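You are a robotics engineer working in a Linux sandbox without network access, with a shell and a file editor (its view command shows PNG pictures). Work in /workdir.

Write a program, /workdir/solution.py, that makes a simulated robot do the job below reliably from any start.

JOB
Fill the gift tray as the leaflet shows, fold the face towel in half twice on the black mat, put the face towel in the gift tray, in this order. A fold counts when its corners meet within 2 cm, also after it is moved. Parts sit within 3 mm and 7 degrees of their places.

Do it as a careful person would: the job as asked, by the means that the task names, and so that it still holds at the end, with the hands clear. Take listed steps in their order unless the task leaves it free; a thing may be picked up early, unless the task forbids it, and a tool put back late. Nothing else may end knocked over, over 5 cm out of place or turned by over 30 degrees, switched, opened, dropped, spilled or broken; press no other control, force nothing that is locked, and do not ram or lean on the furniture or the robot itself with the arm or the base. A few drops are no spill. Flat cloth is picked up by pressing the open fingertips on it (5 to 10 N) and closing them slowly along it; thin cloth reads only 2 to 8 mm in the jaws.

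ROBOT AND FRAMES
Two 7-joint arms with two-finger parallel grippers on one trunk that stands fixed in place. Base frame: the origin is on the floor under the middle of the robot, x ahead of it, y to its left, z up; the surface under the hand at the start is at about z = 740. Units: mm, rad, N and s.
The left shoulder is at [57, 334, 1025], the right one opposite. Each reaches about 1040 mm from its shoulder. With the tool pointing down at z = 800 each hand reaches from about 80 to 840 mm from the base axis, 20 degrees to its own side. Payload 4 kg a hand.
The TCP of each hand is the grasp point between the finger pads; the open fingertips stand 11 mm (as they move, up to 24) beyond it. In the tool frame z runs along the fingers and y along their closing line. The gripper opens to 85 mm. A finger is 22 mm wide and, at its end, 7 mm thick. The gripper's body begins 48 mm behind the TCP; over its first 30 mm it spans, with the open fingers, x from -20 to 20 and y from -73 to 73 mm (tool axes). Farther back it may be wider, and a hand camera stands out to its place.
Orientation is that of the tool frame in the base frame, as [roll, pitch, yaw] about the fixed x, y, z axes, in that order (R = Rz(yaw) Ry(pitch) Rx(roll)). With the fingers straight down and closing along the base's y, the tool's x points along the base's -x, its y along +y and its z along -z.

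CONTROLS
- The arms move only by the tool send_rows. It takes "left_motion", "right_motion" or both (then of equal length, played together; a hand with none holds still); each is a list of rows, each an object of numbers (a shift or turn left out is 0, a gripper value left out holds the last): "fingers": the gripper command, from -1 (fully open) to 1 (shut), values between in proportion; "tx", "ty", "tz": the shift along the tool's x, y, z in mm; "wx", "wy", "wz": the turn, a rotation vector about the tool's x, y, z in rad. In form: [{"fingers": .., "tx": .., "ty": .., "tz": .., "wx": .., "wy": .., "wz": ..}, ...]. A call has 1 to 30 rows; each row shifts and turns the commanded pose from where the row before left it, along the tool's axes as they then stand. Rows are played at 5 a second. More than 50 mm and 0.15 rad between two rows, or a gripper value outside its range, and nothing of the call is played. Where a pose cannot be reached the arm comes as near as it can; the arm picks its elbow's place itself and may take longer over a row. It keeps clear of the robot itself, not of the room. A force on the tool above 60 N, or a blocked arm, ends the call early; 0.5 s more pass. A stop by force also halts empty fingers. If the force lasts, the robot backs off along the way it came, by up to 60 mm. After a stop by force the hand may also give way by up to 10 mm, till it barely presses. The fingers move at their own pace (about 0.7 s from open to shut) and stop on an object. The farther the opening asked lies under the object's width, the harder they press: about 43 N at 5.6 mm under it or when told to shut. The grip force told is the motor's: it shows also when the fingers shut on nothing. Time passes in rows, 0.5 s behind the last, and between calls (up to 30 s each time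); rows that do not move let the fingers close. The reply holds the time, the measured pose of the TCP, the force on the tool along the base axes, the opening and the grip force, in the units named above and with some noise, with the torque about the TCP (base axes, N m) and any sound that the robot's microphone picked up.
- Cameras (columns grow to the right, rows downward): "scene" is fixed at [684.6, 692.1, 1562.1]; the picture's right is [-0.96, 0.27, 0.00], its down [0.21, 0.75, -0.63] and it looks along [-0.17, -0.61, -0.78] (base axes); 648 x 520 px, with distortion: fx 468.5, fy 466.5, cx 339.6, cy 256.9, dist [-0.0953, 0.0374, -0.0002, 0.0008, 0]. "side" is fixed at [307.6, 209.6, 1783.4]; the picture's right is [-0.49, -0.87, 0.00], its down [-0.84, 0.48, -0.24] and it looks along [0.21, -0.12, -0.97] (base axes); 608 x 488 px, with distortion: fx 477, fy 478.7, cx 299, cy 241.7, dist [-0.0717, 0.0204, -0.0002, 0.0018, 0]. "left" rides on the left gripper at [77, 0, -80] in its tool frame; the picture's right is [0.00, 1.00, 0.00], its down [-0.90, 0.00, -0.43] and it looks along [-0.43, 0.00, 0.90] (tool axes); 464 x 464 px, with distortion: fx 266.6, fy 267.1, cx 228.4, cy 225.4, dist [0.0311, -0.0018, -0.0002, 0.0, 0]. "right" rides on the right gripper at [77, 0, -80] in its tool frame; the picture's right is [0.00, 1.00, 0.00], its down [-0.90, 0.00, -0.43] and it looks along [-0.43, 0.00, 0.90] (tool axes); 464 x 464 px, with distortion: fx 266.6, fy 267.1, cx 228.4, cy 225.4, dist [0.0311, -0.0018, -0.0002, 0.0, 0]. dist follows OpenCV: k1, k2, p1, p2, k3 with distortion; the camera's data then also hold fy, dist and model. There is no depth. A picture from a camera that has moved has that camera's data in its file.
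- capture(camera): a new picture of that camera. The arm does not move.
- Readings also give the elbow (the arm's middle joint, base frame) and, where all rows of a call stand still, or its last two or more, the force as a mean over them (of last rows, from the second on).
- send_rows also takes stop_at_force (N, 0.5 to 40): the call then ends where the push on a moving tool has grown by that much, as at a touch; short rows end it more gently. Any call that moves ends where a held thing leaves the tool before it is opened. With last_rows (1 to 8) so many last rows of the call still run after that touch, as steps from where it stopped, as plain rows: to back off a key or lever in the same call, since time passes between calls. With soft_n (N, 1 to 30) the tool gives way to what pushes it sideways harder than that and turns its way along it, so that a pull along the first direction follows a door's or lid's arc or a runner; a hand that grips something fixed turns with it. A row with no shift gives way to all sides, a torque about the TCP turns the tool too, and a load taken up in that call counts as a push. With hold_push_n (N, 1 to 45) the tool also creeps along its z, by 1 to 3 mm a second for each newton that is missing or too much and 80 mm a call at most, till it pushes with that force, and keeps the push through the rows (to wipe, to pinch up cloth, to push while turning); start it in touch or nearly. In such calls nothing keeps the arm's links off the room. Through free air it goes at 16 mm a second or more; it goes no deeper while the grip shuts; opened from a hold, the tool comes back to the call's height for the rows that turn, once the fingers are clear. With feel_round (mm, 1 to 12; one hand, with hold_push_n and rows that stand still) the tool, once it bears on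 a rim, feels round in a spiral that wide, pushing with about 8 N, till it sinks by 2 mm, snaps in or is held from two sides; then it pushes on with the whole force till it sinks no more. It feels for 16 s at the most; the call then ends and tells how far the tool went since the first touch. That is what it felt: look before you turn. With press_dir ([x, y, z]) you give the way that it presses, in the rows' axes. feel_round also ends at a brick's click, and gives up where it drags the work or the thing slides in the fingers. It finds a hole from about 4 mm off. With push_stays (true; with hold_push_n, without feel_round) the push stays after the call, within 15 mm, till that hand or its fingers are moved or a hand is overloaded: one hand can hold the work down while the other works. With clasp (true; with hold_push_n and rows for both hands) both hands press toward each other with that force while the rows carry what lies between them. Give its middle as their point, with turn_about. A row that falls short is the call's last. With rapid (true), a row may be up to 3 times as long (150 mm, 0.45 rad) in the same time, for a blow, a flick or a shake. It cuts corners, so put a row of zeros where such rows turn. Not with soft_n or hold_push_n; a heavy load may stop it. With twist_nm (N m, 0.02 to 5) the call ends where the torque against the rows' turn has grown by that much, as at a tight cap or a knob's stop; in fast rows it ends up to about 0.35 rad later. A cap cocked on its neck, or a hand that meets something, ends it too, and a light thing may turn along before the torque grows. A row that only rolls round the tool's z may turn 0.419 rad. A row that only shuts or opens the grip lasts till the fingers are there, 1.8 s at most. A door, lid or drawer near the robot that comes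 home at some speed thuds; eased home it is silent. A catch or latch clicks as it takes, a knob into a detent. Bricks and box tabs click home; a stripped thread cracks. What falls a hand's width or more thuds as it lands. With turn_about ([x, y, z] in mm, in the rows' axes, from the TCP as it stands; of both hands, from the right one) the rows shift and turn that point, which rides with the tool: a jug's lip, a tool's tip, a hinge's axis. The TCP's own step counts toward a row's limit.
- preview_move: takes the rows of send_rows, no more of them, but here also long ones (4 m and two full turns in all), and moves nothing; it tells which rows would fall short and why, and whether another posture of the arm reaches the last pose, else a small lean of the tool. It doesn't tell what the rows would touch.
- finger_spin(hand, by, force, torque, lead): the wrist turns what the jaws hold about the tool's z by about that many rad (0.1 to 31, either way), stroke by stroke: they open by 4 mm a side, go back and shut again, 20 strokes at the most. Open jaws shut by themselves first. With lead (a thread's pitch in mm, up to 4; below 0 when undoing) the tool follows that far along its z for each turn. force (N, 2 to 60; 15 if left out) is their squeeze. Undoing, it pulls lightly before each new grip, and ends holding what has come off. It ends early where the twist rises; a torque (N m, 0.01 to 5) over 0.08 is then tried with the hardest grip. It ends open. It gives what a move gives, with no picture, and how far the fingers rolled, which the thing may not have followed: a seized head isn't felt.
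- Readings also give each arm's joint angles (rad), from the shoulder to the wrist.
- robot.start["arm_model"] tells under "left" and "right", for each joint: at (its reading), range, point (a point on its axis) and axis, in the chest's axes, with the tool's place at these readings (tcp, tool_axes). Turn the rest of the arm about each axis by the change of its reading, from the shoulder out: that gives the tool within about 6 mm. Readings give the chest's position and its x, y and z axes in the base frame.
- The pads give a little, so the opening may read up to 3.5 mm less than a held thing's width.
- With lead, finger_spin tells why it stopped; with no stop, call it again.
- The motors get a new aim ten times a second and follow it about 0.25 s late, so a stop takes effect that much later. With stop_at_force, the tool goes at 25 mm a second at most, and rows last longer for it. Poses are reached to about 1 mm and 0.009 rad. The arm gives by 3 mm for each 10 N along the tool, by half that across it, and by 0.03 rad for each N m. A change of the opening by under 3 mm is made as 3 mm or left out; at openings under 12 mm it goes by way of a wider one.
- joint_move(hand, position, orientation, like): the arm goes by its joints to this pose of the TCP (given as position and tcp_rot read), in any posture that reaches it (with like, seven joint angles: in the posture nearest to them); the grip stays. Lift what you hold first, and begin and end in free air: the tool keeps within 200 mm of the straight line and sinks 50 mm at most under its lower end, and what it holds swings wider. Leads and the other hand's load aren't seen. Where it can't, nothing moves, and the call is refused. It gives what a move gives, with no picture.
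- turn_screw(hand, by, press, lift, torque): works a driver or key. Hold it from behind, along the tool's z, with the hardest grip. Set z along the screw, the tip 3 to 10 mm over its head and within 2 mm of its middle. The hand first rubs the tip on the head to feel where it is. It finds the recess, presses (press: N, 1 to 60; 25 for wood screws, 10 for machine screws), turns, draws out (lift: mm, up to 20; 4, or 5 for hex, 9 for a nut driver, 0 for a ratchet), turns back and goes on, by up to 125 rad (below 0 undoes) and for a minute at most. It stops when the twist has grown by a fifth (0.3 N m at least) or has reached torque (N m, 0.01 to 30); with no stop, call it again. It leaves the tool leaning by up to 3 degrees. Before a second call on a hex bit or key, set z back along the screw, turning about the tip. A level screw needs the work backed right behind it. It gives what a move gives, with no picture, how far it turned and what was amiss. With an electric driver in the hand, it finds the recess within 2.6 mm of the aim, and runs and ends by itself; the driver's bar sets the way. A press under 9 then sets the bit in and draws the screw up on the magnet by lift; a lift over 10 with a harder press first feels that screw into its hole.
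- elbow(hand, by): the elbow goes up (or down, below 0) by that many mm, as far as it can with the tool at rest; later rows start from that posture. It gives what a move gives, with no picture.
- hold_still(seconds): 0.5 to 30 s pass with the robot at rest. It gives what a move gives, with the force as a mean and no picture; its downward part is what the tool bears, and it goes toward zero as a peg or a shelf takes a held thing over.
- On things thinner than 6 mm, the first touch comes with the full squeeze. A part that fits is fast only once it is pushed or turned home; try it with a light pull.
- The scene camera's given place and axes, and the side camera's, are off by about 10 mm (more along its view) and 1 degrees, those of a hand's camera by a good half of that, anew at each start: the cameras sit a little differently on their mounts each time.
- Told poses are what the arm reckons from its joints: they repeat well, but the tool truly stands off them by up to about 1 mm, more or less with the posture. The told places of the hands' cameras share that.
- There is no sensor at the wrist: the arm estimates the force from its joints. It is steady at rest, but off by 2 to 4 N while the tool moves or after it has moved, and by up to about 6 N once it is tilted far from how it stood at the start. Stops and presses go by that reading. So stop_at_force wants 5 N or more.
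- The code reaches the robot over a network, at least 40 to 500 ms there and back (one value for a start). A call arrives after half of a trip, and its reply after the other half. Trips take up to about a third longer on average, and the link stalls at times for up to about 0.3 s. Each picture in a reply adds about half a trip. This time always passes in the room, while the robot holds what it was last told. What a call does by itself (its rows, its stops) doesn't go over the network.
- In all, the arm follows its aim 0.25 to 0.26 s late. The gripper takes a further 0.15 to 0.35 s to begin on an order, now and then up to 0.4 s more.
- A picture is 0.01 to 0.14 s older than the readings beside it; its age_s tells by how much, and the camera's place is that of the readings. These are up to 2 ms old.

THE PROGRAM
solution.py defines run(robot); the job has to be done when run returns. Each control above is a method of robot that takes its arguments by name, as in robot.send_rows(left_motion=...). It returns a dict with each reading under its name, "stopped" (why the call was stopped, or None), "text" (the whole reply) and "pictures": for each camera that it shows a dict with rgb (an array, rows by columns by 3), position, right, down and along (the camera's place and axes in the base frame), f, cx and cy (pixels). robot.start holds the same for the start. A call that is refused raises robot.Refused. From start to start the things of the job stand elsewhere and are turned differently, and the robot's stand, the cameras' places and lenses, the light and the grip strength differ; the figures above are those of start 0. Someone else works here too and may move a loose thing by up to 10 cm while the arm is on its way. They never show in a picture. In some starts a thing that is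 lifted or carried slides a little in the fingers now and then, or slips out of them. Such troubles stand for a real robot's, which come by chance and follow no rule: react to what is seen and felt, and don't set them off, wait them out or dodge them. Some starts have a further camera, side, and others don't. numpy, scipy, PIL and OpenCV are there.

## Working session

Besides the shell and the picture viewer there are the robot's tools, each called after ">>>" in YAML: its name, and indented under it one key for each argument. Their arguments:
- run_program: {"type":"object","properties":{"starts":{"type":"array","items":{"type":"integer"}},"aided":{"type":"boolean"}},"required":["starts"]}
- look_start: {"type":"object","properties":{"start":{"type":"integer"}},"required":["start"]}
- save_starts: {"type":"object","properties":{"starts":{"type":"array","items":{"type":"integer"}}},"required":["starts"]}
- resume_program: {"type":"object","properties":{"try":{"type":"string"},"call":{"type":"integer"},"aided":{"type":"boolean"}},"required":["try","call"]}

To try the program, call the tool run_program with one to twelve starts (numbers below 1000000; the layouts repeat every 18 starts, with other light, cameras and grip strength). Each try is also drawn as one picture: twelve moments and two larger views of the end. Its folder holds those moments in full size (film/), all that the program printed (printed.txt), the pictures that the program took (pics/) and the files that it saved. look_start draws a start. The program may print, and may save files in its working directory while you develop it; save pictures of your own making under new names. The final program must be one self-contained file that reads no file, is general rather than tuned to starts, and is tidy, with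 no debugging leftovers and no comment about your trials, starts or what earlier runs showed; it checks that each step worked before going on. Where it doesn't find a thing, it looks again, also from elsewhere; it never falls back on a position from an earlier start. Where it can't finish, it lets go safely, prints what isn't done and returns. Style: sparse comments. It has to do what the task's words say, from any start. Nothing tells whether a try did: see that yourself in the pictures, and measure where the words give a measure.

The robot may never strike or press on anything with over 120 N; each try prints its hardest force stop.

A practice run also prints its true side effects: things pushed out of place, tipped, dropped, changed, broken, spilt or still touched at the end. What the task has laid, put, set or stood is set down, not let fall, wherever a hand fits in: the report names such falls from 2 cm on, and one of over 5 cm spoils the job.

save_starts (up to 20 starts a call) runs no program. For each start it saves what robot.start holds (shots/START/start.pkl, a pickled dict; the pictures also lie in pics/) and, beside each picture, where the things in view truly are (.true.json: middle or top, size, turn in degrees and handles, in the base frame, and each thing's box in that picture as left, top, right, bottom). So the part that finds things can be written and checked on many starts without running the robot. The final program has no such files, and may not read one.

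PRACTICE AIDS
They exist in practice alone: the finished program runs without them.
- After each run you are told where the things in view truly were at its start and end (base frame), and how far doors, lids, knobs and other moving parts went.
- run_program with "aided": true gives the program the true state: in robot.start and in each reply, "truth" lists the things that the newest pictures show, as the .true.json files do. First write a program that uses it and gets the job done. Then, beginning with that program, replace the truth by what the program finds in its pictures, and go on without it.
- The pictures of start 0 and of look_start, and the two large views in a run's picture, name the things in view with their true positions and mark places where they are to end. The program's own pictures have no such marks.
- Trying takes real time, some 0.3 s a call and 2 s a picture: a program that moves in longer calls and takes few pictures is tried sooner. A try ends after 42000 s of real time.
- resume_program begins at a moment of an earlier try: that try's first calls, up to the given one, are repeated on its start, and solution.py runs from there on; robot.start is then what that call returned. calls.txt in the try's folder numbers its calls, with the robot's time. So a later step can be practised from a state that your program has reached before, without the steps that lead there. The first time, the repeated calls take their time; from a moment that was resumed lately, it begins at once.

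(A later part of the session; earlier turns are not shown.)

```bash
cd /workdir && for s in 5 11; do grep -A40 BEFORE runs/024_start$s/log.txt | grep -E "pinch |hanging|laid" | sed -E 's/TRUE (.*) open.*sides \[[0-9,]*\]/\1/; s/ +/ /g; s/AC .*//' | cut -c1-170; done; for s in 2 6 7 8 12 13 15 5 11 16; do echo "== $s"; grep -A7 STRIP runs/024_start$s/log.txt | grep -E "pinch |lower|creep" | sed -E 's/TRUE (.*) open.*/\1/; s/ +/ /g' | cut -c1-130; done
```

```text
 602.7 pinch right [511.4 -30.7 770.5] [-0.01 0.28] 775.3 w 13.2 36.5
 607.0 hanging 12.3 [[459,81,1054],[471,63,1047],[468,72,1036],[461,67,1026]] AB 22 CD 9 AD 14 BC 9 
 613.4 laid [0.7 1.3 2. ] [[463,-22,801],[471,-43,792],[470,-34,782],[465,-38,778]] AB 22 CD 6 AD 16 BC 9 
 638.5 pinch right [511.9 -57.9 770.9] [-0.01 0.28] 774.3 w 14.1 35.5
 642.8 hanging 13.2 [[466,65,1061],[475,40,1050],[476,39,1039],[463,28,1034]] AB 27 CD 17 AD 37 BC 1 
 649.1 laid [0.2 0.6 3.4] [[466,-49,803],[476,-72,793],[476,-72,783],[462,-81,779]] AB 25 CD 17 AD 32 BC 0 
 677.0 pinch right [ 523. -104.4 799.6] [-0.05 0.28] 780.8 w 3.9 38.7
 681.4 hanging 3.6 [[451,1,1015],[469,-16,1018],[465,-80,748],[452,-57,745]] AB 25 CD 26 AD 58 BC 64 
 687.7 laid [ 1.5 -0.8 0. ] [[469,-104,761],[480,-109,758],[467,-80,748],[452,-57,745]] AB 12 CD 27 AD 50 BC 32 
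 782.2 pinch right [506.6 -6.5 769.7] [-0.02 0.28] 773.9 w 14.7 19.4
 786.8 hanging 13.4 [[455,96,1038],[444,96,1022],[468,115,1062],[466,90,1043]] AB 11 CD 25 AD 13 BC 31 
 793.3 laid [ 0.7 -1.4 0. ] [[465,-12,784],[458,-22,775],[477,5,804],[475,-19,786]] AB 12 CD 24 AD 12 BC 33 
 824.0 pinch right [510.2 -40.7 788.3] [-0.02 0.28] 774.2 w 13.4 18.6
 828.6 hanging 12.2 [[458,65,1032],[464,58,868],[470,86,1060],[469,66,1033]] AB 9 CD 20 AD 11 BC 29 
 835.1 laid [-1.7 -1.8 -1.2] [[467,-47,774],[473,47,748],[479,-26,803],[477,-46,776]] AB 94 CD 20 AD 10 BC 73 
== 2
 596.5 pinch left [353. 234.2 766.3] [ 0.01 -0.1 ] 769.3 w 7.6 16.6
 601.0 lower corner [315.97 -95.7 ] <335,-103 @72 f8.6> [[316,-90,745],[329,-96,763],[307,34,884],[330,65,856]]
 604.1 creep 2.84 [385.2 -49.5] [[316,-90,745],[328,-96,762],[334,-64,796],[352,-23,767]]
== 6
 613.5 pinch left [453.9 262.5 767.3] [ 0. -0.1] 769.8 w 6.8 26.7
 618.5 lower corner [412.35 -44.87] <432,-55 @66 f10.8> [[414,-44,745],[425,-46,760],[402,82,882],[425,116,873]]
 621.9 creep 1.6 [481.5 -2.2] [[414,-44,745],[424,-46,757],[428,-19,796],[444,15,795]]
== 7
 573.3 pinch left [449.9 263.8 765.7] [ 0.01 -0.1 ] 769.1 w 6.4 27.2
 577.7 lower corner [397.1 -66.51] <412,-69 @63 f6.9> [[399,-56,748],[409,-62,763],[400,65,887],[422,95,858]]
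 580.8 creep 5.44 [464.3 -18.1] [[399,-56,748],[408,-61,763],[416,-27,797],[435,10,767]]
 583.1 creep 0.64 [464. -22.7] [[399,-56,748],[407,-61,762],[416,-31,797],[435,5,767]]
== 8
 565.0 pinch left [345.2 167.3 767.1] [ 0.01 -0.1 ] 770.4 w 8.4 11.5
 569.3 lower corner [ 308.18 -168.03] <327,-177 @67 f14.3> [[308,-159,745],[324,-164,764],[300,-39,882],[320,-6,857]]
 572.2 creep -1.48 [ 377.3 -123.5] [[308,-159,745],[322,-164,762],[325,-137,792],[344,-97,767]]
== 12
 678.8 pinch left [336.7 254.3 765.5] [ 0. -0.1] 769.5 w 8.7 22.7
 683.7 lower corner [310.54 -81.44] <323,-84 @58 f11.8> [[309,-62,751],[319,-77,758],[296,44,873],[319,81,855]]
 687.2 creep 2.76 [371.8 -29.4] [[309,-62,751],[319,-77,756],[320,-46,785],[339,-4,767]]
== 13
 544.4 pinch left [507.2 385.4 766.1] [ 0.01 -0.1 ] 768.3 w 8.8 15.2
 548.7 lower corner [469.43 54.35] <472,50 @57 f7.2> [[467,60,745],[481,57,761],[461,187,884],[486,216,854]]
 551.5 creep 5.84 [521.7 103. ] [[467,60,745],[479,57,759],[469,93,799],[493,130,767]]
 553.6 creep -1.0 [522.3 97.1] [[467,60,745],[479,57,759],[470,89,799],[493,124,767]]
== 15
 565.1 pinch left [404. 198.1 767.4] [ 0. -0.1] 770.6 w 6.4 27.0
 570.1 lower corner [ 365.04 -134.86] <360,-126 @42 f16.3> [[362,-128,745],[380,-132,764],[356,-1,880],[383,29,855]]
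 573.4 creep 19.87 [409.9 -73.5] [[363,-128,745],[378,-131,762],[356,-81,792],[383,-44,768]]
 576.0 creep -0.75 [411. -93.1] [[363,-129,745],[377,-132,761],[356,-100,791],[386,-63,768]]
== 5
 568.8 pinch left [508.1 294.3 767. ] [-0. -0.1] 771.1 w 6.0 39.0
 573.2 lower corner [456.5 -34.1] <459,-43 @53 f3.8> [[458,102,874],[465,82,893],[468,-35,760],[459,-30,745]]
 576.1 creep 2.16 [510.5 8.5] [[459,11,783],[469,-12,802],[466,-35,755],[459,-30,745]]
== 11
 747.1 pinch left [499.9 289.8 765.7] [ 0. -0.1] 768.7 w 8.3 9.8
 751.8 lower corner [455.65 -19.25] <463,-24 @58 f6.0> [[461,-16,759],[454,-6,756],[465,139,862],[454,111,887]]
 755.0 creep 4.72 [513. 29.2] [[460,-16,757],[452,-6,754],[475,53,775],[466,16,798]]
 757.4 creep -0.14 [512.9 24.3] [[460,-16,756],[452,-6,753],[475,47,777],[465,12,797]]
== 16
 660.9 pinch left [495.1 284.9 766.5] [ 0. -0.11] 769.0 w 8.9 10.6
 665.3 lower corner [454.27 -50.47] <462,-54 @56 f4.5> [[460,-46,759],[454,-35,755],[461,101,866],[450,72,889]]
 668.3 creep 4.62 [511.7 -0.9] [[457,-46,755],[452,-36,750],[473,17,780],[462,-18,797]]
 670.5 creep -0.23 [511.7 -5.5] [[457,-47,754],[452,-36,750],[472,11,778],[461,-22,797]]
```

```bash
cd /workdir; wc -l src/*.py dev/*.py; cat src/a_head.py src/b_view.py src/d_hands.py
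```

```text
   139 src/a_head.py
   206 src/b_view.py
   240 src/c_things.py
   149 src/d_hands.py
   258 src/e_room.py
   316 src/f_fill.py
   103 src/g_cloth.py
   308 src/h_towel.py
   177 src/i_fold.py
    11 src/z_run.py
   101 dev/base.py
   112 dev/debug.py
     6 dev/ed.py
    44 dev/exp.py
     7 dev/folds.py
    42 dev/lab.py
    23 dev/sheet.py
    22 dev/state.py
    12 dev/summ.py
    18 dev/t_at.py
    28 dev/t_col.py
    19 dev/t_crop.py
     5 dev/t_e.py
    15 dev/t_find.py
    23 dev/t_grip.py
     4 dev/t_h.py
    15 dev/t_lay.py
    24 dev/t_mat.py
    12 dev/t_ov.py
    17 dev/t_raw.py
    12 dev/t_s.py
    13 dev/t_see.py
    14 dev/t_spot.py
    36 dev/t_tray.py
    21 dev/t_tw.py
    29 dev/vis.py
    77 dev/x_carry.py
    24 dev/x_drop.py
     2 dev/x_fill.py
    28 dev/x_pinch.py
    11 dev/x_state.py
    26 dev/x_t1.py
    27 dev/x_t2.py
    34 dev/x_t3.py
     8 dev/x_t4.py
     9 dev/x_t5.py
  2827 total
"""Fill the gift tray, fold the face towel twice on the mat and lay it in the tray.

Lengths are in mm and angles in rad, in the base frame unless a comment says otherwise.
"""
from copy import copy
from dataclasses import dataclass, replace
from itertools import permutations, product

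import cv2
import numpy as np
from scipy.ndimage import gaussian_filter1d, maximum_filter1d
from scipy.optimize import least_squares
from scipy.spatial.transform import Rotation

PI = np.pi
SIDES = ("left", "right")
SIGN = {"left": 1, "right": -1}
OTHER = {"left": "right", "right": "left"}

TABLE_Z = 740.0
MAT_Z = 742.0
MAT_SIZE = (340.0, 430.0)

# Tray frame: origin in the middle of its top, x towards the pockets.
TRAY_SIZE = (305.5, 192.0)
TRAY_HEIGHT = 30.0
BAY_X, BAY_SIZE = -31.8, (230.0, 181.7)
BAY_DEPTH = 25.0
POCKET_X, POCKET_DEPTH = 117.8, 17.5


class Trouble(Exception):
    """A step that could not be done."""


class Slip(Trouble):
    """The held thing has left the fingers."""


class Unseen(Trouble):
    """A thing is not in the picture."""


# ---------------------------------------------------------------- geometry

def unit(v):
    v = np.asarray(v, float)
    return v / (np.linalg.norm(v, axis=-1, keepdims=True) + 1e-12)


def norm(v):
    return np.linalg.norm(v, axis=-1)


def heading(angle):
    return np.stack([np.cos(angle), np.sin(angle)], -1)


def angle_of(v):
    return np.arctan2(v[..., 1], v[..., 0])


def across(v):
    return np.stack([-v[..., 1], v[..., 0]], -1)


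def wrap(angle, period=2 * PI):
    return (angle + period / 2) % period - period / 2


def pose(xy, z, yaw=0.0, tilt=(0.0, 0.0)):
    """Place, yaw about the vertical, then a tilt that swings the lower end towards `tilt`."""
    return np.array([xy[0], xy[1], z, yaw, tilt[0], tilt[1]], float)


def turn_of(q):
    return (Rotation.from_rotvec([q[5], -q[4], 0]) * Rotation.from_rotvec([0, 0, q[3]])).as_matrix()


def pose_of(place, turn, near_yaw=0.0):
    tilt = -unit(turn[:2, 2]) * np.arccos(np.clip(turn[2, 2], -1, 1))
    x_axis = Rotation.from_rotvec([-tilt[1], tilt[0], 0]).apply(turn[:, 0])
    return np.r_[place, near_yaw + wrap(angle_of(x_axis) - near_yaw), tilt]


def to_base(q, points):
    return np.asarray(points, float) @ turn_of(q).T + q[:3]


def to_local(q, points):
    return (np.asarray(points, float) - q[:3]) @ turn_of(q)


def carried(q, hand, new_hand):
    """The pose of a held thing after the hand has moved."""
    turn = turn_of(new_hand) @ turn_of(hand).T
    return pose_of(new_hand[:3] + turn @ (q[:3] - hand[:3]), turn @ turn_of(q))


def raised(q, by):
    return q + [0, 0, by, 0, 0, 0]


def shifted(q, xy):
    return q + np.r_[xy, 0, 0, 0, 0]


def at_height(q, z):
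    return raised(q, z - q[2])


def flat(xy, z=0.0):
    xy = np.asarray(xy, float)
    return np.concatenate([xy, np.broadcast_to(z, xy.shape[:-1])[..., None]], -1)


def rectangle(size, centre=(0, 0), step=6.0, inset=3.0):
    """Points along a rectangle's sides, with their outward normals."""
    points, normals = [], []
    for axis, side in product((0, 1), (1, -1)):
        half = size[1 - axis] / 2 - inset
        normal = np.eye(2)[axis] * side
        along = np.linspace(-half, half, max(3, int(2 * half / step)))
        points.append(centre + normal * size[axis] / 2 + np.outer(along, across(normal)))
        normals.append(np.tile(normal, (len(along), 1)))
    return np.vstack(points), np.vstack(normals)


def circle(diameter, centre=(0, 0), count=28):
    normals = heading(np.arange(count) * 2 * PI / count)
    return centre + normals * diameter / 2, normals


def box_gap(q, size, xy):
    """Distance of points outside a level rectangle; below 0 inside."""
    ahead = heading(q[3])
    offset = np.asarray(xy, float) - q[:2]
    over = np.abs(np.stack([offset @ ahead, offset @ across(ahead)], -1)) - np.divide(size, 2)
    return norm(np.maximum(over, 0)) + np.minimum(over.max(-1), 0)


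# ---------------------------------------------------------------- pictures

def band(x, low, high, soft):
    return np.clip(np.minimum(x - low, high - x) / soft + 0.5, 0, 1)


def sample(image, uv):
    uv = np.asarray(uv, np.float32)
    grid = uv if uv.ndim == 3 else uv.reshape(1, -1, 2)
    found = cv2.remap(image, grid, None, cv2.INTER_LINEAR, borderMode=cv2.BORDER_CONSTANT)
    return found.reshape(uv.shape[:-1] + image.shape[2:])


class View:
    """A hand camera's picture. `mount` is that camera's shift and turn from its told place."""

    def __init__(self, picture, mount, opening=85.0):
        self.mount = mount
        self.told_eye = np.array(picture["position"], float)
        self.told_axes = np.array([picture["right"], picture["down"], picture["along"]], float)
        self.lens = np.array([[picture["f"], 0, picture["cx"]],
                              [0, picture.get("fy", picture["f"]), picture["cy"]], [0, 0, 1.0]])
        self.dist = np.array(picture.get("dist", np.zeros(5)), float)
        raw = cv2.GaussianBlur(picture["rgb"].astype(np.float32) / 255, (0, 0), 0.6)
        self.clear = self.past_fingers(raw.shape[:2], opening)
        self.rgb = self.balanced(raw)
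        self.hue, self.sat, self.val = cv2.split(cv2.cvtColor(self.rgb, cv2.COLOR_RGB2HSV))
        self.tints = {}

    def past_fingers(self, shape, opening):
        """1 where the gripper does not block the view."""
        inner = opening / 250
        finger = np.array([[inner - 0.05, 0.2], [inner, 0.13], [inner + 0.16, 0.13], [inner + 0.45, 0.4],
                           [2, 0.4], [2, 2], [0, 2], [0, 0.66], [inner - 0.05, 0.66], [inner - 0.02, 0.45],
                           [inner - 0.05, 0.33]])
        clear = np.zeros(shape, np.float32)
        clear[2:-2, 2:-2] = 1
        for side in (1, -1):
            corners = finger * [side, 1] * np.diag(self.lens)[:2] + self.lens[:2, 2]
            cv2.fillPoly(clear, [corners.astype(np.int32)], 0)
        return clear

    def balanced(self, raw):
        """The picture with the grey of the table and mat made neutral."""
        gain = np.ones(3, np.float32)
        pixels = raw[::3, ::3][self.clear[::3, ::3] > 0]
        pixels = pixels[(pixels.max(1) < 0.97) & (pixels.max(1) > 0.15)]
        for limit in (0.2, 0.1):
            tinted = pixels * gain
            grey = pixels[np.ptp(tinted, axis=1) < limit * tinted.max(1)]
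            if len(grey) > 300:
                gain = np.median(grey.mean(1, keepdims=True) / grey, axis=0)
        return raw * gain

    @property
    def eye(self):
        return self.told_eye + self.mount[:3] @ self.told_axes

    @property
    def axes(self):
        return Rotation.from_rotvec(self.mount[3:]).as_matrix() @ self.told_axes

    def project(self, points):
        seen = (np.asarray(points, float) - self.eye) @ self.axes.T
        x, y = np.moveaxis(np.clip(seen[..., :2] / np.maximum(seen[..., 2:], 1e-3), -1.6, 1.6), -1, 0)
        k1, k2, p1, p2, k3 = self.dist
        r2 = x * x + y * y
        gain = 1 + r2 * (k1 + r2 * (k2 + r2 * k3))
        bent = np.stack([x * gain + 2 * p1 * x * y + p2 * (r2 + 2 * x * x),
                         y * gain + 2 * p2 * x * y + p1 * (r2 + 2 * y * y)], -1)
        return bent * np.diag(self.lens)[:2] + self.lens[:2, 2]

    def on_plane(self, uv, z):
        ideal = cv2.undistortPoints(np.asarray(uv, float).reshape(-1, 1, 2), self.lens, self.dist)[:, 0]
        rays = flat(ideal, 1.0) @ self.axes
        return self.eye + rays * (z - self.eye[2]) / np.minimum(rays[:, 2:], -0.05)

    def sees(self, points):
        return sample(self.clear, self.project(points)) > 0.99

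    def without(self, bodies):
        """This view with what lies behind the hulls of some point sets left out."""
        view = copy(self)
        view.clear = self.clear.copy()
        for points in bodies:
            hull = cv2.convexHull(np.round(self.project(points)).astype(np.int32))
            cv2.fillConvexPoly(view.clear, hull, 0)
            cv2.polylines(view.clear, [hull], True, 0, 3)
        return view

    def tint(self, low, high, sat, val=0.12):
        """0 to 1: how well each pixel lies in a range of hues, in degrees."""
        key = (low, high, sat, val)
        if key not in self.tints:
            hue = (self.hue - low + 30) % 360 - 30
            self.tints[key] = band(hue, 0, high - low, 4) * band(self.sat, sat, 9, 0.1) * band(self.val, val, 9, 0.06)
        return self.tints[key]


class Grid:
    """A plan of the table."""

    def __init__(self, low, high, cell):
        self.low, self.cell = np.array(low, float), cell
        xs, ys = (np.arange(a, b, cell) for a, b in zip(low, high))
        self.xy = np.stack(np.meshgrid(xs, ys), -1)

    def plan(self, views, image_of, z):
        """Mean of the views' images on the plane at z, and where any of them sees it."""
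        total = count = 0
        for view in views:
            uv = view.project(flat(self.xy, z))
            seen = sample(view.clear, uv) > 0.99
            total, count = total + sample(image_of(view), uv) * seen, count + seen
        return (total / np.maximum(count, 1)).astype(np.float32), count > 0

    def cells(self, xy):
        return (np.asarray(xy, float) - self.low) / self.cell


def find_rectangle(grid, likeness, size, yaws):
    """Best (score, place, yaw) of a rectangle that is like the thing inside and unlike it round about."""
    span = np.arange(-(n := int(np.hypot(*size) / 2 / grid.cell) + 6), n + 1) * grid.cell
    offsets = np.stack(np.meshgrid(span, span), -1)
    best = (-np.inf, None, None)
    for yaw in yaws:
        gap = box_gap(pose((0, 0), 0, yaw), size, offsets)
        inside, rim, ring = gap < 0, (gap < 0) & (gap > -25), (gap > 3) & (gap < 25)
        kernel = (inside / inside.sum() + rim / rim.sum() - ring / ring.sum()) / 3
        score = cv2.filter2D(likeness, -1, kernel.astype(np.float32), borderType=cv2.BORDER_CONSTANT)
        at = np.unravel_index(score.argmax(), score.shape)
        if score[at] > best[0]:
            best = (float(score[at]), grid.xy[at], yaw)
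    return best


def find_edges(view, image, points, tangents, outward, reach):
    """Where `image` rises most in the outward direction near each outline point.

    Returns the places in the picture, the normals there and the strength of each edge.
    """
    uv = view.project(points)
    normal = unit(across(view.project(points + tangents) - uv))
    normal *= np.sign(np.sum(normal * (view.project(points + outward) - uv), 1))[:, None]
    steps = np.arange(-reach - 1.5, reach + 1.6, 0.5)
    line = uv[:, None] + normal[:, None] * steps[:, None]
    profile = sum(sample(image, line + side * across(normal)[:, None]) for side in (-1, 0, 1)) / 3
    rise = profile[:, 4:] - profile[:, :-4]
    rise = norm(rise) if rise.ndim == 3 else rise
    index = np.argmax(rise[:, 1:-1] * (1 - 0.4 * (steps[3:-3] / reach) ** 2), 1) + 1
    before, peak, after = (rise[np.arange(len(uv)), index + k] for k in (-1, 0, 1))
    shift = np.clip((after - before) / np.maximum(2 * (2 * peak - before - after), 1e-6), -1, 1)
    usable = (sample(view.clear, line).min(1) > 0.99) & (peak >= np.maximum(before, after))
    return uv + normal * (steps[index + 2] + shift / 2)[:, None], normal, peak * usable


def fit_outline(views, outline, start, spread, reaches, mount_spread=None):
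    """Move a thing's pose until its outline lies on the pictures' edges.

    outline(view, pose) yields (image, points, tangents, outward), the vectors in the thing's frame.
    With mount_spread the camera's mount is fitted too. Returns the pose and the share of the
    visible outline that lies on an edge.
    """
    mount = views[0].mount
    free = 6 if mount_spread is None else 12
    prior = np.r_[start, mount][:free]
    scale = np.r_[spread, () if mount_spread is None else mount_spread]
    state, visible = np.zeros(free), 0

    def apply(x):
        values = prior + x * scale
        if free > 6:
            mount[:] = values[6:]
        return values[:6]

    def misses(x):
        q = apply(x)
        return np.concatenate([np.sum((view.project(to_base(q, points)) - edge) * normal, 1)
                               for view, points, edge, normal, _ in matches])

    for reach in reaches:
        q, matches, visible = apply(state), [], 0
        turn = turn_of(q)
        for view in views:
            for image, points, tangents, outward in outline(view, q):
                if not len(points):
                    continue
                placed = to_base(q, points)
                edge, normal, strength = find_edges(view, image, placed, tangents @ turn.T,
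                                                    outward @ turn.T, reach)
                found = strength > 0.025
                visible += view.sees(placed).sum()
                matches.append((view, points[found], edge[found], normal[found], strength[found]))
        if sum(len(match[1]) for match in matches) < 12:
            return apply(np.zeros(free)), 0.0
        weight = np.sqrt(np.minimum(np.concatenate([match[4] for match in matches]) / 0.1, 1))
        soft = reach / 4

        def cost(x):
            miss = misses(x) / soft
            return np.r_[weight * soft * np.sign(miss) * np.sqrt(np.log1p(miss ** 2)), x * 0.7]

        state = least_squares(cost, state, method="lm", max_nfev=8 * free).x
    return apply(state), float(np.sum(np.abs(misses(state)) < 1.2) / max(visible, 1))


# ---------------------------------------------------------------- hands

# A hand's pose has z pointing back along the tool, the jaws closing along y and the camera towards -x.
TOOL_AXES = np.diag([-1.0, 1.0, -1.0])
ROW_KEYS = ("tx", "ty", "tz", "wx", "wy", "wz")
WRIST_LENGTH, NEAREST, REACH = 309.5, 265.0, 724.0
WRIST_TURN = (0.1, 5.55)
OPEN = 85.0


def shoulder(side):
    return np.array([60.0, 330.0 * SIGN[side], 1025.0])


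def azimuth(side, place):
    return angle_of(np.asarray(place)[:2] - shoulder(side)[:2])


def stretch(side, q):
    return norm(to_base(q, (0, 0, WRIST_LENGTH)) - shoulder(side))


def leaned(side, q):
    """The pose, leaned outwards or inwards as far as it takes to reach it."""
    q = np.array(q, float)
    while not NEAREST < stretch(side, q) < REACH and norm(q[4:]) < 1.1:
        q[4:] += 0.01 * heading(azimuth(side, q)) * np.sign(stretch(side, q) - REACH + 1)
    return q


def wrist_yaws(side, place, yaw, period=2 * PI):
    """The yaws equal to this one that the wrist can take up at that place."""
    low, high = WRIST_TURN
    start = azimuth(side, place)
    return start + SIGN[side] * np.arange((SIGN[side] * (yaw - start) - low) % period + low, high, period)


def nearest_yaw(side, place, yaw):
    start = azimuth(side, place)
    return start + SIGN[side] * np.clip(SIGN[side] * (yaw - start), *WRIST_TURN)


def tip_length(opening):
    """How far the fingertips stand beyond the TCP."""
    return np.sqrt(57.15 ** 2 - (opening / 2 - 5) ** 2) - 33.15


def gripper_points(opening):
    half, tip = opening / 2, tip_length(opening)
    slices = [(-tip, 11, half + 7), (15 - tip, 11, half + 10), (35 - tip, 12, half + 16), (30, 18, half / 2 + 44)]
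    points = [(x * a, y * b, z) for z, x, outer in slices for y in (half, outer) for a in (-1, 0, 1) for b in (-1, 1)]
    points += product((-22, 22), (-70, -45, -20, 0, 20, 45, 70), (48, 75))
    points += product((-100, -77, -55), (-22, 0, 22), (58, 100))
    return np.vstack([points] + [flat(circle(width, count=12)[0], z) for width, z in ((100, 85), (110, 130), (170, 180))])


class Hands:
    def __init__(self, robot):
        self.robot, self.readings = robot, robot.start
        self.mount = {side: np.zeros(6) for side in SIDES}

    def read(self, side, name):
        return np.array(self.readings[f"{side}_{name}"], float)

    def width(self, side):
        return float(self.read(side, "grip_width"))

    def holds(self, side):
        return self.width(side) > 1.5 and self.read(side, "grip_force") > 3

    def pose(self, side):
        place = self.read(side, "position")
        turn = Rotation.from_euler("xyz", self.read(side, "tcp_rot")).as_matrix() @ TOOL_AXES
        roll = 2.9 - self.read(side, "joint angles")[6]
        return pose_of(place, turn, azimuth(side, place) + SIGN[side] * roll)

    def rows(self, side, path, widths):
        rows = []
        for before, after in zip([self.pose(side)] + path, path):
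            axes = turn_of(before) @ TOOL_AXES
            turn = Rotation.from_matrix(axes.T @ turn_of(after) @ TOOL_AXES).as_rotvec()
            rows.append(dict(zip(ROW_KEYS, np.r_[(after[:3] - before[:3]) @ axes, turn].tolist())))
        if widths is not None:
            for row, width in zip(rows, np.broadcast_to(widths, len(rows))):
                row["fingers"] = float(np.clip(1 - 2 * width / OPEN, -1, 1))
        return rows

    def play(self, paths, widths=None, slack=15.0, **options):
        """Follow lists of poses together. True if a touch ended the move."""
        count = max(map(len, paths.values()))
        rows = {side: self.rows(side, path, (widths or {}).get(side)) for side, path in paths.items()}
        for first in range(0, count, 30):
            motions = {f"{side}_motion": rows[side][first:first + 30] for side in paths}
            self.readings = self.robot.send_rows(**motions, **options)
            log_call(self, paths, min(first + 30, count) - 1, options)  #D
            stopped = self.readings["stopped"]
            if stopped and "left the tool" in stopped:
                raise Slip("it slipped out of the fingers")
            if stopped and "stop_at_force" in options:
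                return True
            if stopped and "feel_round" not in options:
                raise Trouble(stopped)
            for side, path in paths.items():
                miss = norm(self.pose(side)[:3] - path[min(first + 30, count) - 1][:3])
                if miss > slack and "hold_push_n" not in options:
                    raise Trouble(f"the {side} hand fell short of its aim")
        return False

    def paths(self, goals, step):
        """Straight lines through each hand's poses, which the hands pass at the same times."""
        paths = {side: [self.pose(side)] for side in goals}
        stops = {side: np.reshape(goals[side], (-1, 6)) for side in goals}
        for leg in range(max(map(len, stops.values()))):
            gaps = {side: leaned(side, poses[min(leg, len(poses) - 1)]) - paths[side][-1] for side, poses in stops.items()}
            count = 1 + int(max(max(norm(gap[:3]) / step, (abs(gap[3]) + norm(gap[4:])) / 0.135) for gap in gaps.values()))
            for side, gap in gaps.items():
                paths[side] += list(paths[side][-1] + np.outer(np.arange(1, count + 1) / count, gap))
        return {side: path[1:] + path[-1:] for side, path in paths.items()}

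    def move(self, goals, widths=None, step=42.0, **options):
        return self.play(self.paths(goals, step), widths, **options)

    def travel(self, goals, height, widths=None, slack=15.0):
        """Go to each hand's goal, no lower than `height` on the way across."""
        here = {side: self.pose(side) for side in goals}
        legs = [{side: at_height(q, max(q[2], height)) for side, q in ends.items()} for ends in (here, goals)] + [goals]
        if all(q[2] > height - 2 for q in goals.values()):
            del legs[1]
        if all(q[2] > height - 2 for q in here.values()):
            del legs[0]
        self.move({side: [leg[side] for leg in legs] for side in goals}, widths, slack=slack)

    def settle(self, side, goal):
        for _ in range(3):
            miss = goal - self.pose(side)
            if norm(miss[:2]) < 0.4 and abs(miss[2]) < 1.5 and norm(miss[3:]) < 0.008:
                break
            self.move({side: goal - 0.35 * np.clip(miss, -1, 1) * [1, 1, 1, 0, 0, 0]}, step=15)

    def grip(self, widths, count=1, **options):
        ramps = {side: np.linspace(self.width(side), width, count + 1)[1:] for side, width in widths.items()}
        self.play({side: [self.pose(side)] * count for side in widths}, ramps, **options)

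    def look(self, side):
        reply = self.robot.capture(camera=side)
        log_capture(self, side, reply)  #D
        return View(reply["pictures"][side], self.mount[side], self.width(side))
```

```bash
cd /workdir; cat src/g_cloth.py src/h_towel.py
```

```text
# ---------------------------------------------------------------- the towel in pictures

TOWEL_SHORT, TOWEL_LONG = 250.0, 350.0
CLOTH_Z = 746.0


@dataclass(frozen=True)
class Corner:
    place: np.ndarray
    inward: np.ndarray
    flaw: float     # 0 for a sharp right angle with straight sides, over 4 for a poor one
    angle: float = PI / 2
    held_by: str = None


def towel_image(view):
    """0 to 1: how much of each pixel is towel."""
    yellow, chroma = view.tint(*TOWEL_TINT), view.sat * view.val
    usual = np.median(chroma[yellow > 0.9]) if (yellow > 0.9).any() else 1.0
    not_wood = band(1 - view.rgb[..., 2] / (view.rgb[..., 1] + 1e-3), 0.32, 9, 0.06)
    return band(view.hue, *TOWEL_TINT[:2], 4) * np.minimum(chroma / min(0.8 * usual, 0.3), not_wood)


class Outline:
    """The towel's outline on the plane at z, counterclockwise, a point to every 2 mm."""

    def __init__(self, view, centre, z=CLOTH_Z):
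        self.view, self.z = view, z
        grid = Grid(np.subtract(centre, 400), np.add(centre, 400), 1.6)
        towel, seen = grid.plan([view], towel_image, z)
        contours = cv2.findContours((towel > 0.5).astype(np.uint8), cv2.RETR_EXTERNAL, cv2.CHAIN_APPROX_NONE)[0]
        cells = max(contours, key=cv2.contourArea, default=np.zeros((1, 1, 2), np.int32))
        self.area = cv2.contourArea(cells) * grid.cell ** 2
        if self.area < 2500:
            raise Unseen("it is not to be seen")
        cells = cells[::-1 if cv2.contourArea(cells, True) < 0 else 1, 0]
        ring = gaussian_filter1d(grid.low + cells * grid.cell, 1.2, axis=0, mode="wrap")
        run = np.r_[0, np.cumsum(norm(np.diff(ring, axis=0)))]
        self.points = np.stack([np.interp(np.arange(0, run[-1], 2.0), run, column) for column in ring.T], -1)
        seen = cv2.erode(seen.astype(np.uint8), np.ones((5, 5)))
        self.seen = sample(seen.astype(np.float32), grid.cells(self.points)) > 0.99
        self.centre = self.points.mean(0)

    def corners(self):
        points, count = self.points, len(self.points)
        back, ahead = (unit(np.roll(points, shift, 0) - points) for shift in (9, -9))
        sharpness = np.where(np.sum(across(ahead) * back, 1) > 0, np.sum(back * ahead, 1), -1)
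        found = []
        for i in np.flatnonzero((sharpness == maximum_filter1d(sharpness, 17, mode="wrap")) & (sharpness > -0.75)):
            arms = [(i + sense * np.arange(4, 21)) % count for sense in (-1, 1)]
            if not self.seen[i]:
                continue
            middles = [points[arm].mean(0) for arm in arms]
            ways = [unit(points[arm[9:]].mean(0) - points[arm[:8]].mean(0)) for arm in arms]
            bent = sum(np.std(points[arm] @ across(way)) for arm, way in zip(arms, ways))
            angle = np.arccos(np.clip(ways[0] @ ways[1], -1, 1))
            normals = across(np.array(ways))
            meet = np.linalg.lstsq(normals, np.sum(normals * middles, 1), rcond=0.1)[0]
            blunt = norm(meet - points[i])
            inward = unit(middles[0] + middles[1] - 2 * points[i]) if blunt > 6 else unit(ways[0] + ways[1])
            found.append(Corner(meet if blunt < 6 else points[i] - inward, inward,
                                abs(angle - PI / 2) / 0.17 + bent / 0.7 + max(blunt - 2, 0) / 1.5, angle))
        return sorted(found, key=lambda corner: corner.flaw)

    def corner_near(self, xy, within):
        near = [corner for corner in self.corners() if norm(corner.place - xy) < within]
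        return min(near, key=lambda corner: corner.flaw + norm(corner.place - xy) * 4 / within, default=None)

    def edge_share(self, start, end):
        """How much of the way between two places runs along an edge of the cloth that is in view."""
        way = unit(end - start)
        along, aside = np.arange(40, norm(end - start) - 40, 3.0), np.arange(-16, 16.1, 1.0)
        uv = self.view.project(flat(start + along[:, None, None] * way + aside[:, None] * across(way), self.z + 3))
        shade = gaussian_filter1d(np.log(sample(self.view.rgb, uv).sum(-1) + 0.1), 1.5, axis=0)
        slope = np.abs(shade[:, 3:] - shade[:, :-3])
        seen = sample(self.view.clear, uv).min(1) > 0.99
        total = 0 * slope[0]
        for row in np.minimum(slope[seen] / 0.1, 1):
            total = np.maximum(total, maximum_filter1d(total, 3) - 0.3) + row
        return total.max() / max(seen.sum(), 40)

    def box(self):
        """The four corners of the smallest rectangle round it: near right, far right, far left, near left."""
        corners = cv2.boxPoints(cv2.minAreaRect(self.points.astype(np.float32))).astype(float)
        return corners[np.argsort(angle_of(corners - corners.mean(0)))]

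    def axes(self):
        """The directions of its box, away from the robot and to the left, and its size along them."""
        box = self.box()
        sides = np.array([box[1] - box[0], box[3] - box[0]])
        return unit(sides), norm(sides)

    def reach(self, origin, way, within=12.0):
        """How far the cloth reaches from a place in a direction; NaN if its edge there is not in view."""
        offsets = self.points[self.seen] - origin
        ahead = offsets[np.abs(offsets @ across(way)) < within] @ way
        ahead = ahead[ahead > max(ahead.max(initial=0) - 8, 10)]
        return np.median(ahead) if len(ahead) > 3 else np.nan

    def width(self, origin, way):
        return self.reach(origin, way) + self.reach(origin, -way)


# ---------------------------------------------------------------- holding cloth

PINCH_Z = 768.5     # of the TCP, with the fingertips on one layer
HANG_Z = 1190.0
LAYER = 5.5
DEPTH = 14.0        # of a pinch from the edge that the jaws close across
INSET = 20.0        # of a pinch from the corner


@dataclass(frozen=True)
class Pinch:
    place: np.ndarray
    ridge: np.ndarray       # the jaws close across this direction
    opening: float = 36.0
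    layers: int = 1
    tilt: tuple = (0.0, 0.0)


def corner_pinches(corner):
    """The ways to take a corner: across either of its edges, or across its tip if that is folded."""
    if corner.angle < 1.15:
        return [Pinch(corner.place + 30 * corner.inward, corner.inward, 44.0)]
    ridges = {sense: heading(angle_of(corner.inward) + sense * min(corner.angle, 2.0) / 2) for sense in (1, -1)}
    return [Pinch(corner.place + INSET * ridge - sense * DEPTH * across(ridge), ridge) for sense, ridge in ridges.items()]


class Cloth:
    """Looking at the towel, and taking, moving and letting go of it."""

    def __init__(self, table):
        self.table, self.hands = table, table.hands
        self.trail = {}     # for each hand that holds cloth, the angle from its yaw to where the cloth runs

    def outline(self, side, z=CLOTH_Z):
        hidden = [part.hull(q) for part, q in self.table.places.items()]
        hidden += [to_base(self.hands.pose(other), gripper_points(10)[:-24]) for other in self.trail if other != side]
        return Outline(self.hands.look(side).without(hidden), self.hands.pose(side)[:2], z)

    def overview(self, xy, height=1140.0, z=CLOTH_Z, side="left"):
        """The outline from a hand that goes over xy."""
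        goal = self.table.outlook(side, xy, height)
        if not self.trail:
            self.table.make_room(side, goal, xy - (0, 100 * SIGN[side]))
        self.hands.travel({side: goal}, OVER_Z, {side: OPEN}, 80)
        outline = self.outline(side, z)
        log("overview", outline.area, outline.box().round().astype(int).tolist(), outline.corners()[:5], towel_truth())  #D
        return outline

    def find(self, xy):
        """The whole outline of the towel, which was last near xy."""
        mat = self.table.mat[:2]
        for place in (xy, mat - (0, 250), mat + (0, 250), mat + (130, 0), mat - (130, 0)):
            try:
                outline = self.overview(place - (35, 0), side=self.nearer_hand(place))
                if outline.seen.all():
                    return outline
                return self.overview(outline.centre - (35, 0), 1180, side=self.nearer_hand(outline.centre))
            except Unseen:
                continue
        raise Unseen("it is not to be seen")

    def nearer_hand(self, xy):
        return "left" if xy[1] > self.table.mat[1] - 90 else "right"

    def pinch_pose(self, side, pinch):
        """(cost, pose), if it may be with the camera over the ridge."""
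        options = []
        for yaw in wrist_yaws(side, pinch.place, angle_of(pinch.ridge), PI):
            q = leaned(side, pose(pinch.place, PINCH_Z + self.table.floor_at(pinch.place) - MAT_Z, yaw, pinch.tilt))
            q[:2] -= 22 * q[4:]
            gap = self.table.gap(to_base(q, gripper_points(pinch.opening))).min()
            uneven = abs((q[4:] - pinch.tilt) @ across(pinch.ridge))
            lean = norm(q[4:] - pinch.tilt)
            options.append((max(8 - gap, 0) + 3 * (heading(yaw) @ pinch.ridge > 0) + 30 * uneven + 40 * lean ** 2, q))
        return cheapest(options)

    def pinch(self, side, pinch):
        hands, q = self.hands, self.pinch_pose(side, pinch)[1]
        over = raised(q, 16 + 8 * pinch.layers)
        hands.travel({side: over}, 880, {side: pinch.opening})
        if not hands.move({side: raised(q, -14)}, step=4, stop_at_force=5):
            raise Trouble("the fingers found no towel")
        touch = hands.pose(side)  #D
        hands.grip({side: 0}, int(pinch.opening / 3.6), hold_push_n=7)
        log("   pinch", side, touch[:3], touch[4:], hands.pose(side)[2], "w", hands.width(side), hands.read(side, "grip_force"))  #D
        self.trail[side] = wrap(angle_of(pinch.ridge) - q[3])
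        if hands.width(side) < 1.5:
            raise Trouble("the fingers did not get hold of the towel")

    def corner_pinch(self, side, corner, along):
        """(cost, pinch) for a corner; `along` is the edge to be held, or None."""
        options = []
        for pinch in corner_pinches(corner):
            off = 0 if along is None else np.arccos(np.clip(pinch.ridge @ along, -1, 1))
            if along is not None and off < 0.25 and corner.angle > 1.15:
                pinch = replace(pinch, ridge=along)
            liked = pinch.ridge @ (0, -SIGN[side])
            options.append((self.pinch_pose(side, pinch)[0] + 40 * off - liked, pinch))
        return cheapest(options)

    def take_corner(self, side, corner, along=None):
        """Look at a corner from close by, and pinch it."""
        q = self.pinch_pose(side, self.corner_pinch(side, corner, along)[1])[1]
        self.hands.travel({side: at_height(q, 880)}, 880, {side: OPEN})
        close = self.outline(side).corner_near(corner.place, 35)
        log("corner", side, corner, close, corner_truth(close or corner))  #D
        if close is None:
            raise Trouble("the towel's corner is not where it was")
        self.pinch(side, self.corner_pinch(side, close, along)[1])
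        self.trail[side] = wrap(angle_of(close.inward if along is None else along) - self.hands.pose(side)[3])

    def holding(self, side, xy, z, inward):
        """The pose that holds the cloth at xy with the cloth leaving the fingers in that direction."""
        near = self.hands.pose(side)[3] if len(self.trail) > 1 else azimuth(side, xy) + SIGN[side] * np.mean(WRIST_TURN)
        q = pose(xy, z, nearest_yaw(side, xy, near + wrap(angle_of(np.asarray(inward, float)) - self.trail[side] - near)))
        while q[2] < OVER_Z and self.table.gap(to_base(leaned(side, q), gripper_points(45))).min() < 5:
            q = raised(q, 5)
        return q

    def both(self, centre, span, z):
        """Poses for both hands side by side, with the cloth running from one to the other."""
        return {side: self.holding(side, np.add(centre, (0, SIGN[side] * span / 2)), z, (0, -SIGN[side]))
                for side in SIDES}

    def span(self):
        return norm(self.hands.pose("left")[:3] - self.hands.pose("right")[:3])

    def move(self, goals, step=30.0, **options):
        touched = self.hands.move(goals, step=step, **options)
        if any(self.hands.width(side) < 1.5 for side in self.trail):
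            raise Slip("it slipped out of the fingers")
        return touched

    def sweep(self, stops, step=25.0):
        self.move({side: [stop[side] for stop in stops] for side in stops[0]}, step)

    def release(self, *sides, towards=(0.0, 0.0)):
        """Open the fingers. With `towards` the hands move that way, so that no finger pushes the cloth back."""
        hands = self.hands
        for side in sides:
            self.trail.pop(side, None)
        shares = np.arange(1, 10) / 9
        hands.play({side: [shifted(hands.pose(side), 24 * share * np.asarray(towards)) for share in shares] for side in sides},
                   {side: hands.width(side) + 40 * shares for side in sides})
        hands.move({side: shifted(raised(hands.pose(side), 36), 20 * np.asarray(towards)) for side in sides}, step=10)
        hands.move({side: raised(hands.pose(side), 80) for side in sides})

    def let_go(self):
        """After a step has failed: lay down on the mat what the hands still hold, and lift them."""
        hands, centre = self.hands, self.table.mat[:2] + (0, 90)
        for side in [side for side in self.trail if hands.width(side) < 1.5]:
            self.release(side)
        if any(hands.pose(side)[2] > 880 for side in self.trail):
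            stops = [(centre + (90, 0), max(hands.pose(side)[2] for side in self.trail)), (centre - (140, 0), PINCH_Z + 28)]
            if len(self.trail) > 1:
                self.sweep([self.both(xy, self.span(), z) for xy, z in stops])
            else:
                side, = self.trail
                self.table.make_room(side, centre)
                self.sweep([{side: self.holding(side, xy, z, (1, 0))} for xy, z in stops])
        if self.trail:
            self.release(*self.trail)


# ---------------------------------------------------------------- spreading the towel out

class Spreader:
    def __init__(self, cloth):
        self.cloth, self.table, self.hands = cloth, cloth.table, cloth.hands
        self.tried = []

    def right_edge(self):
        """The least y at which the towel and the hands keep clear of the tray."""
        table = self.table
        tray = to_base(table.tray, flat(rectangle(TRAY_SIZE, inset=0)[0]))[:, 1].max()
        parts = max([part.hull(table.pocket(part))[:, 1].max() for part in table.filled], default=-np.inf)
        return max(table.mat[1] - TOWEL_LONG / 2, tray + 24, parts + 44)

    def middle(self):
        return np.array([self.table.mat[0], self.right_edge() + TOWEL_LONG / 2])

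    def is_spread(self, outline):
        corners = [outline.corner_near(xy, 22) for xy in outline.box()]
        if any(corner is None for corner in corners):
            return False
        places = np.array([corner.place for corner in corners])
        misses = norm(places - np.roll(places, -1, 0)) - [TOWEL_SHORT, TOWEL_LONG] * 2
        log("   flat?", corners, misses, outline.area / (TOWEL_LONG * TOWEL_SHORT), places.mean(0) - self.middle())  #D
        return (np.abs(misses).max() < 14 and max(corner.flaw for corner in corners) < 9
                and outline.area > 0.96 * TOWEL_LONG * TOWEL_SHORT and abs(outline.axes()[0][0, 1]) < 0.2
                and norm(places.mean(0) - self.middle()) < 55)

    def spread(self):
        """Bring the towel to lie flat on the mat, a long side towards the robot, and return its outline."""
        for _ in range(8):
            outline = self.cloth.find(self.middle())
            if self.is_spread(outline):
                return outline
            if box_gap(self.table.mat, MAT_SIZE, outline.centre) > 30 or outline.centre[1] < self.right_edge():
                self.fetch(outline)
            elif corners := self.long_side(outline) or self.long_side(self.lay_diagonal(outline)):
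                self.lay_flat(corners)
            self.cloth.let_go()
        raise Trouble("it does not come to lie flat")

    def fetch(self, outline):
        """Take the towel anywhere and lift it over the mat."""
        cloth = self.cloth
        places = [xy for xy in Grid(outline.centre - 120, outline.centre + 120, 30).xy.reshape(-1, 2)
                  if cv2.pointPolygonTest(outline.points.astype(np.float32), xy.tolist(), True) > 20]
        pinches = [Pinch(xy, heading(angle), 56.0, 8) for xy in places + [outline.centre] for angle in (0, 0.8, 1.6, 2.4)]
        side, pinch = min(product(SIDES, pinches), key=lambda option: cloth.pinch_pose(*option)[0]
                          + sum(10 for place in self.tried[-3:] if norm(option[1].place - place) < 20))
        self.tried.append(pinch.place)
        self.table.make_room(side, pinch.place, self.middle())
        cloth.pinch(side, pinch)
        cloth.move({side: at_height(self.hands.pose(side), 1130)}, slack=80)

    def loose_corner(self, outline):
        """The corner that looks most like one of the towel's own, and has not just been tried."""
        def cost(corner):
            again = sum(norm(corner.place - place) < 20 for place in self.tried[-3:])
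            return (corner.flaw - norm(corner.place - outline.centre) / 12 + 6 * again
                    + self.cloth.corner_pinch("left", corner, None)[0] / 2)

        corner = min(outline.corners(), key=cost, default=None)
        if corner is None:
            raise Trouble("it shows no corner")
        self.tried.append(corner.place)
        return corner

    def trail_out(self):
        """Hang the towel from the left hand and draw it along the table.

        Returns the corner at its tail, and whether it is long enough to be held by the opposite one.
        """
        cloth, table, way = self.cloth, self.table, unit((-0.35, 1))
        start = np.array([table.mat[0] + 25, max(self.right_edge() + 10, table.mat[1] - 60)])
        table.make_room("left", start)
        cloth.move({"left": [raised(self.hands.pose("left"), 60), cloth.holding("left", start, HANG_Z, -way)]})
        cloth.move({"left": cloth.holding("left", start + 400 * way, 965, -way)}, 22)
        self.hands.travel({"right": table.outlook("right", start + 70 * way, 960)}, 960, {"right": OPEN})
        outline = cloth.outline("right")
        tip = outline.points[np.argmin(outline.points @ way)]
        log("tail", tip, (tip - start) @ way, outline.corner_near(tip, 25), towel_truth())  #D
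        return outline.corner_near(tip, 25) or Corner(tip, way, 9.0), (tip - start) @ way < 105

    def lay_diagonal(self, outline):
        """Get hold of two opposite corners and lay the towel down between them; the right hand keeps its hold."""
        cloth, table, hands = self.cloth, self.table, self.hands
        corner = self.loose_corner(outline)
        for _ in range(3):
            table.make_room("left", corner.place)
            cloth.take_corner("left", corner)
            corner, opposite = self.trail_out()
            if opposite:
                break
            cloth.move({"left": at_height(hands.pose("left") - [0, 40, 0, 0, 0, 0], PINCH_Z + 45)}, 22)
            cloth.release("left")
        else:
            raise Trouble("its corners do not come apart")
        cloth.take_corner("right", corner)
        span = np.hypot(TOWEL_LONG, TOWEL_SHORT) - 2 * np.hypot(INSET, DEPTH)
        y = min(self.right_edge() + 34 + span, table.mat[1] + 305) - span / 2
        front, middle, back = (np.array([table.mat[0] + x, y]) for x in (-175, -35, 115))
        cloth.move({"right": raised(hands.pose("right"), 40)})
        cloth.sweep([cloth.both(middle, span - 70, 1010)])
        cloth.move(cloth.both(middle, span, 1010), 4, stop_at_force=6)
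        span = cloth.span()
        log("diagonal", span, *[hands.read(side, "ft_force") for side in SIDES], towel_truth(hands))  #D
        cloth.sweep([cloth.both(front, span, 1000), cloth.both(back, span, PINCH_Z + 8)])
        cloth.release("left")
        return cloth.overview(back + (-140, 60), 1060)

    def long_side(self, outline):
        """For each hand a corner of a long side that nothing covers, or None."""
        corners = [corner for corner in outline.corners() if corner.flaw < 14]
        for side, trail in self.cloth.trail.items():
            q = self.hands.pose(side)
            corners.append(Corner(q[:2] - INSET * heading(q[3] + trail), heading(q[3] + trail), 0.0, held_by=side))
        options = []
        for left, right in permutations(corners, 2):
            way = left.place - right.place
            off = abs(norm(way) - TOWEL_LONG + 20 * bool(right.held_by))
            if way[1] > 150 and off < (45 if right.held_by else 28):
                share = outline.edge_share(left.place, right.place)
                log("   side", left, right, off, share)  #D
                if share > 0.7:
                    options.append(((left.flaw + right.flaw) / 60 + off / 150 - share, {"left": left, "right": right}))
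        return cheapest(options)[1]

    def lay_flat(self, corners):
        """Take a long side by its corners and draw the towel out on the mat towards the robot."""
        cloth, hands, middle = self.cloth, self.hands, self.middle()
        if "right" in cloth.trail and not corners["right"].held_by:
            cloth.release("right")
        for side in SIDES:
            if side not in cloth.trail:
                cloth.take_corner(side, corners[side], unit(corners[OTHER[side]].place - corners[side].place))
        cloth.move({side: raised(hands.pose(side), 50) for side in SIDES})
        cloth.sweep([cloth.both(middle + (100, 0), 280, 1050)])
        cloth.move(cloth.both(middle + (100, 0), TOWEL_LONG - 2 * INSET + 2, 1050), 4, stop_at_force=6)
        span = cloth.span()
        log("edge", span, *[hands.read(side, "ft_force") for side in SIDES], towel_truth(hands))  #D
        cloth.sweep([cloth.both(middle + (x, 0), span, z) for x, z in ((165, 1010), (-85, 800), (-115, PINCH_Z + 5))])
        cloth.release(*SIDES)
```

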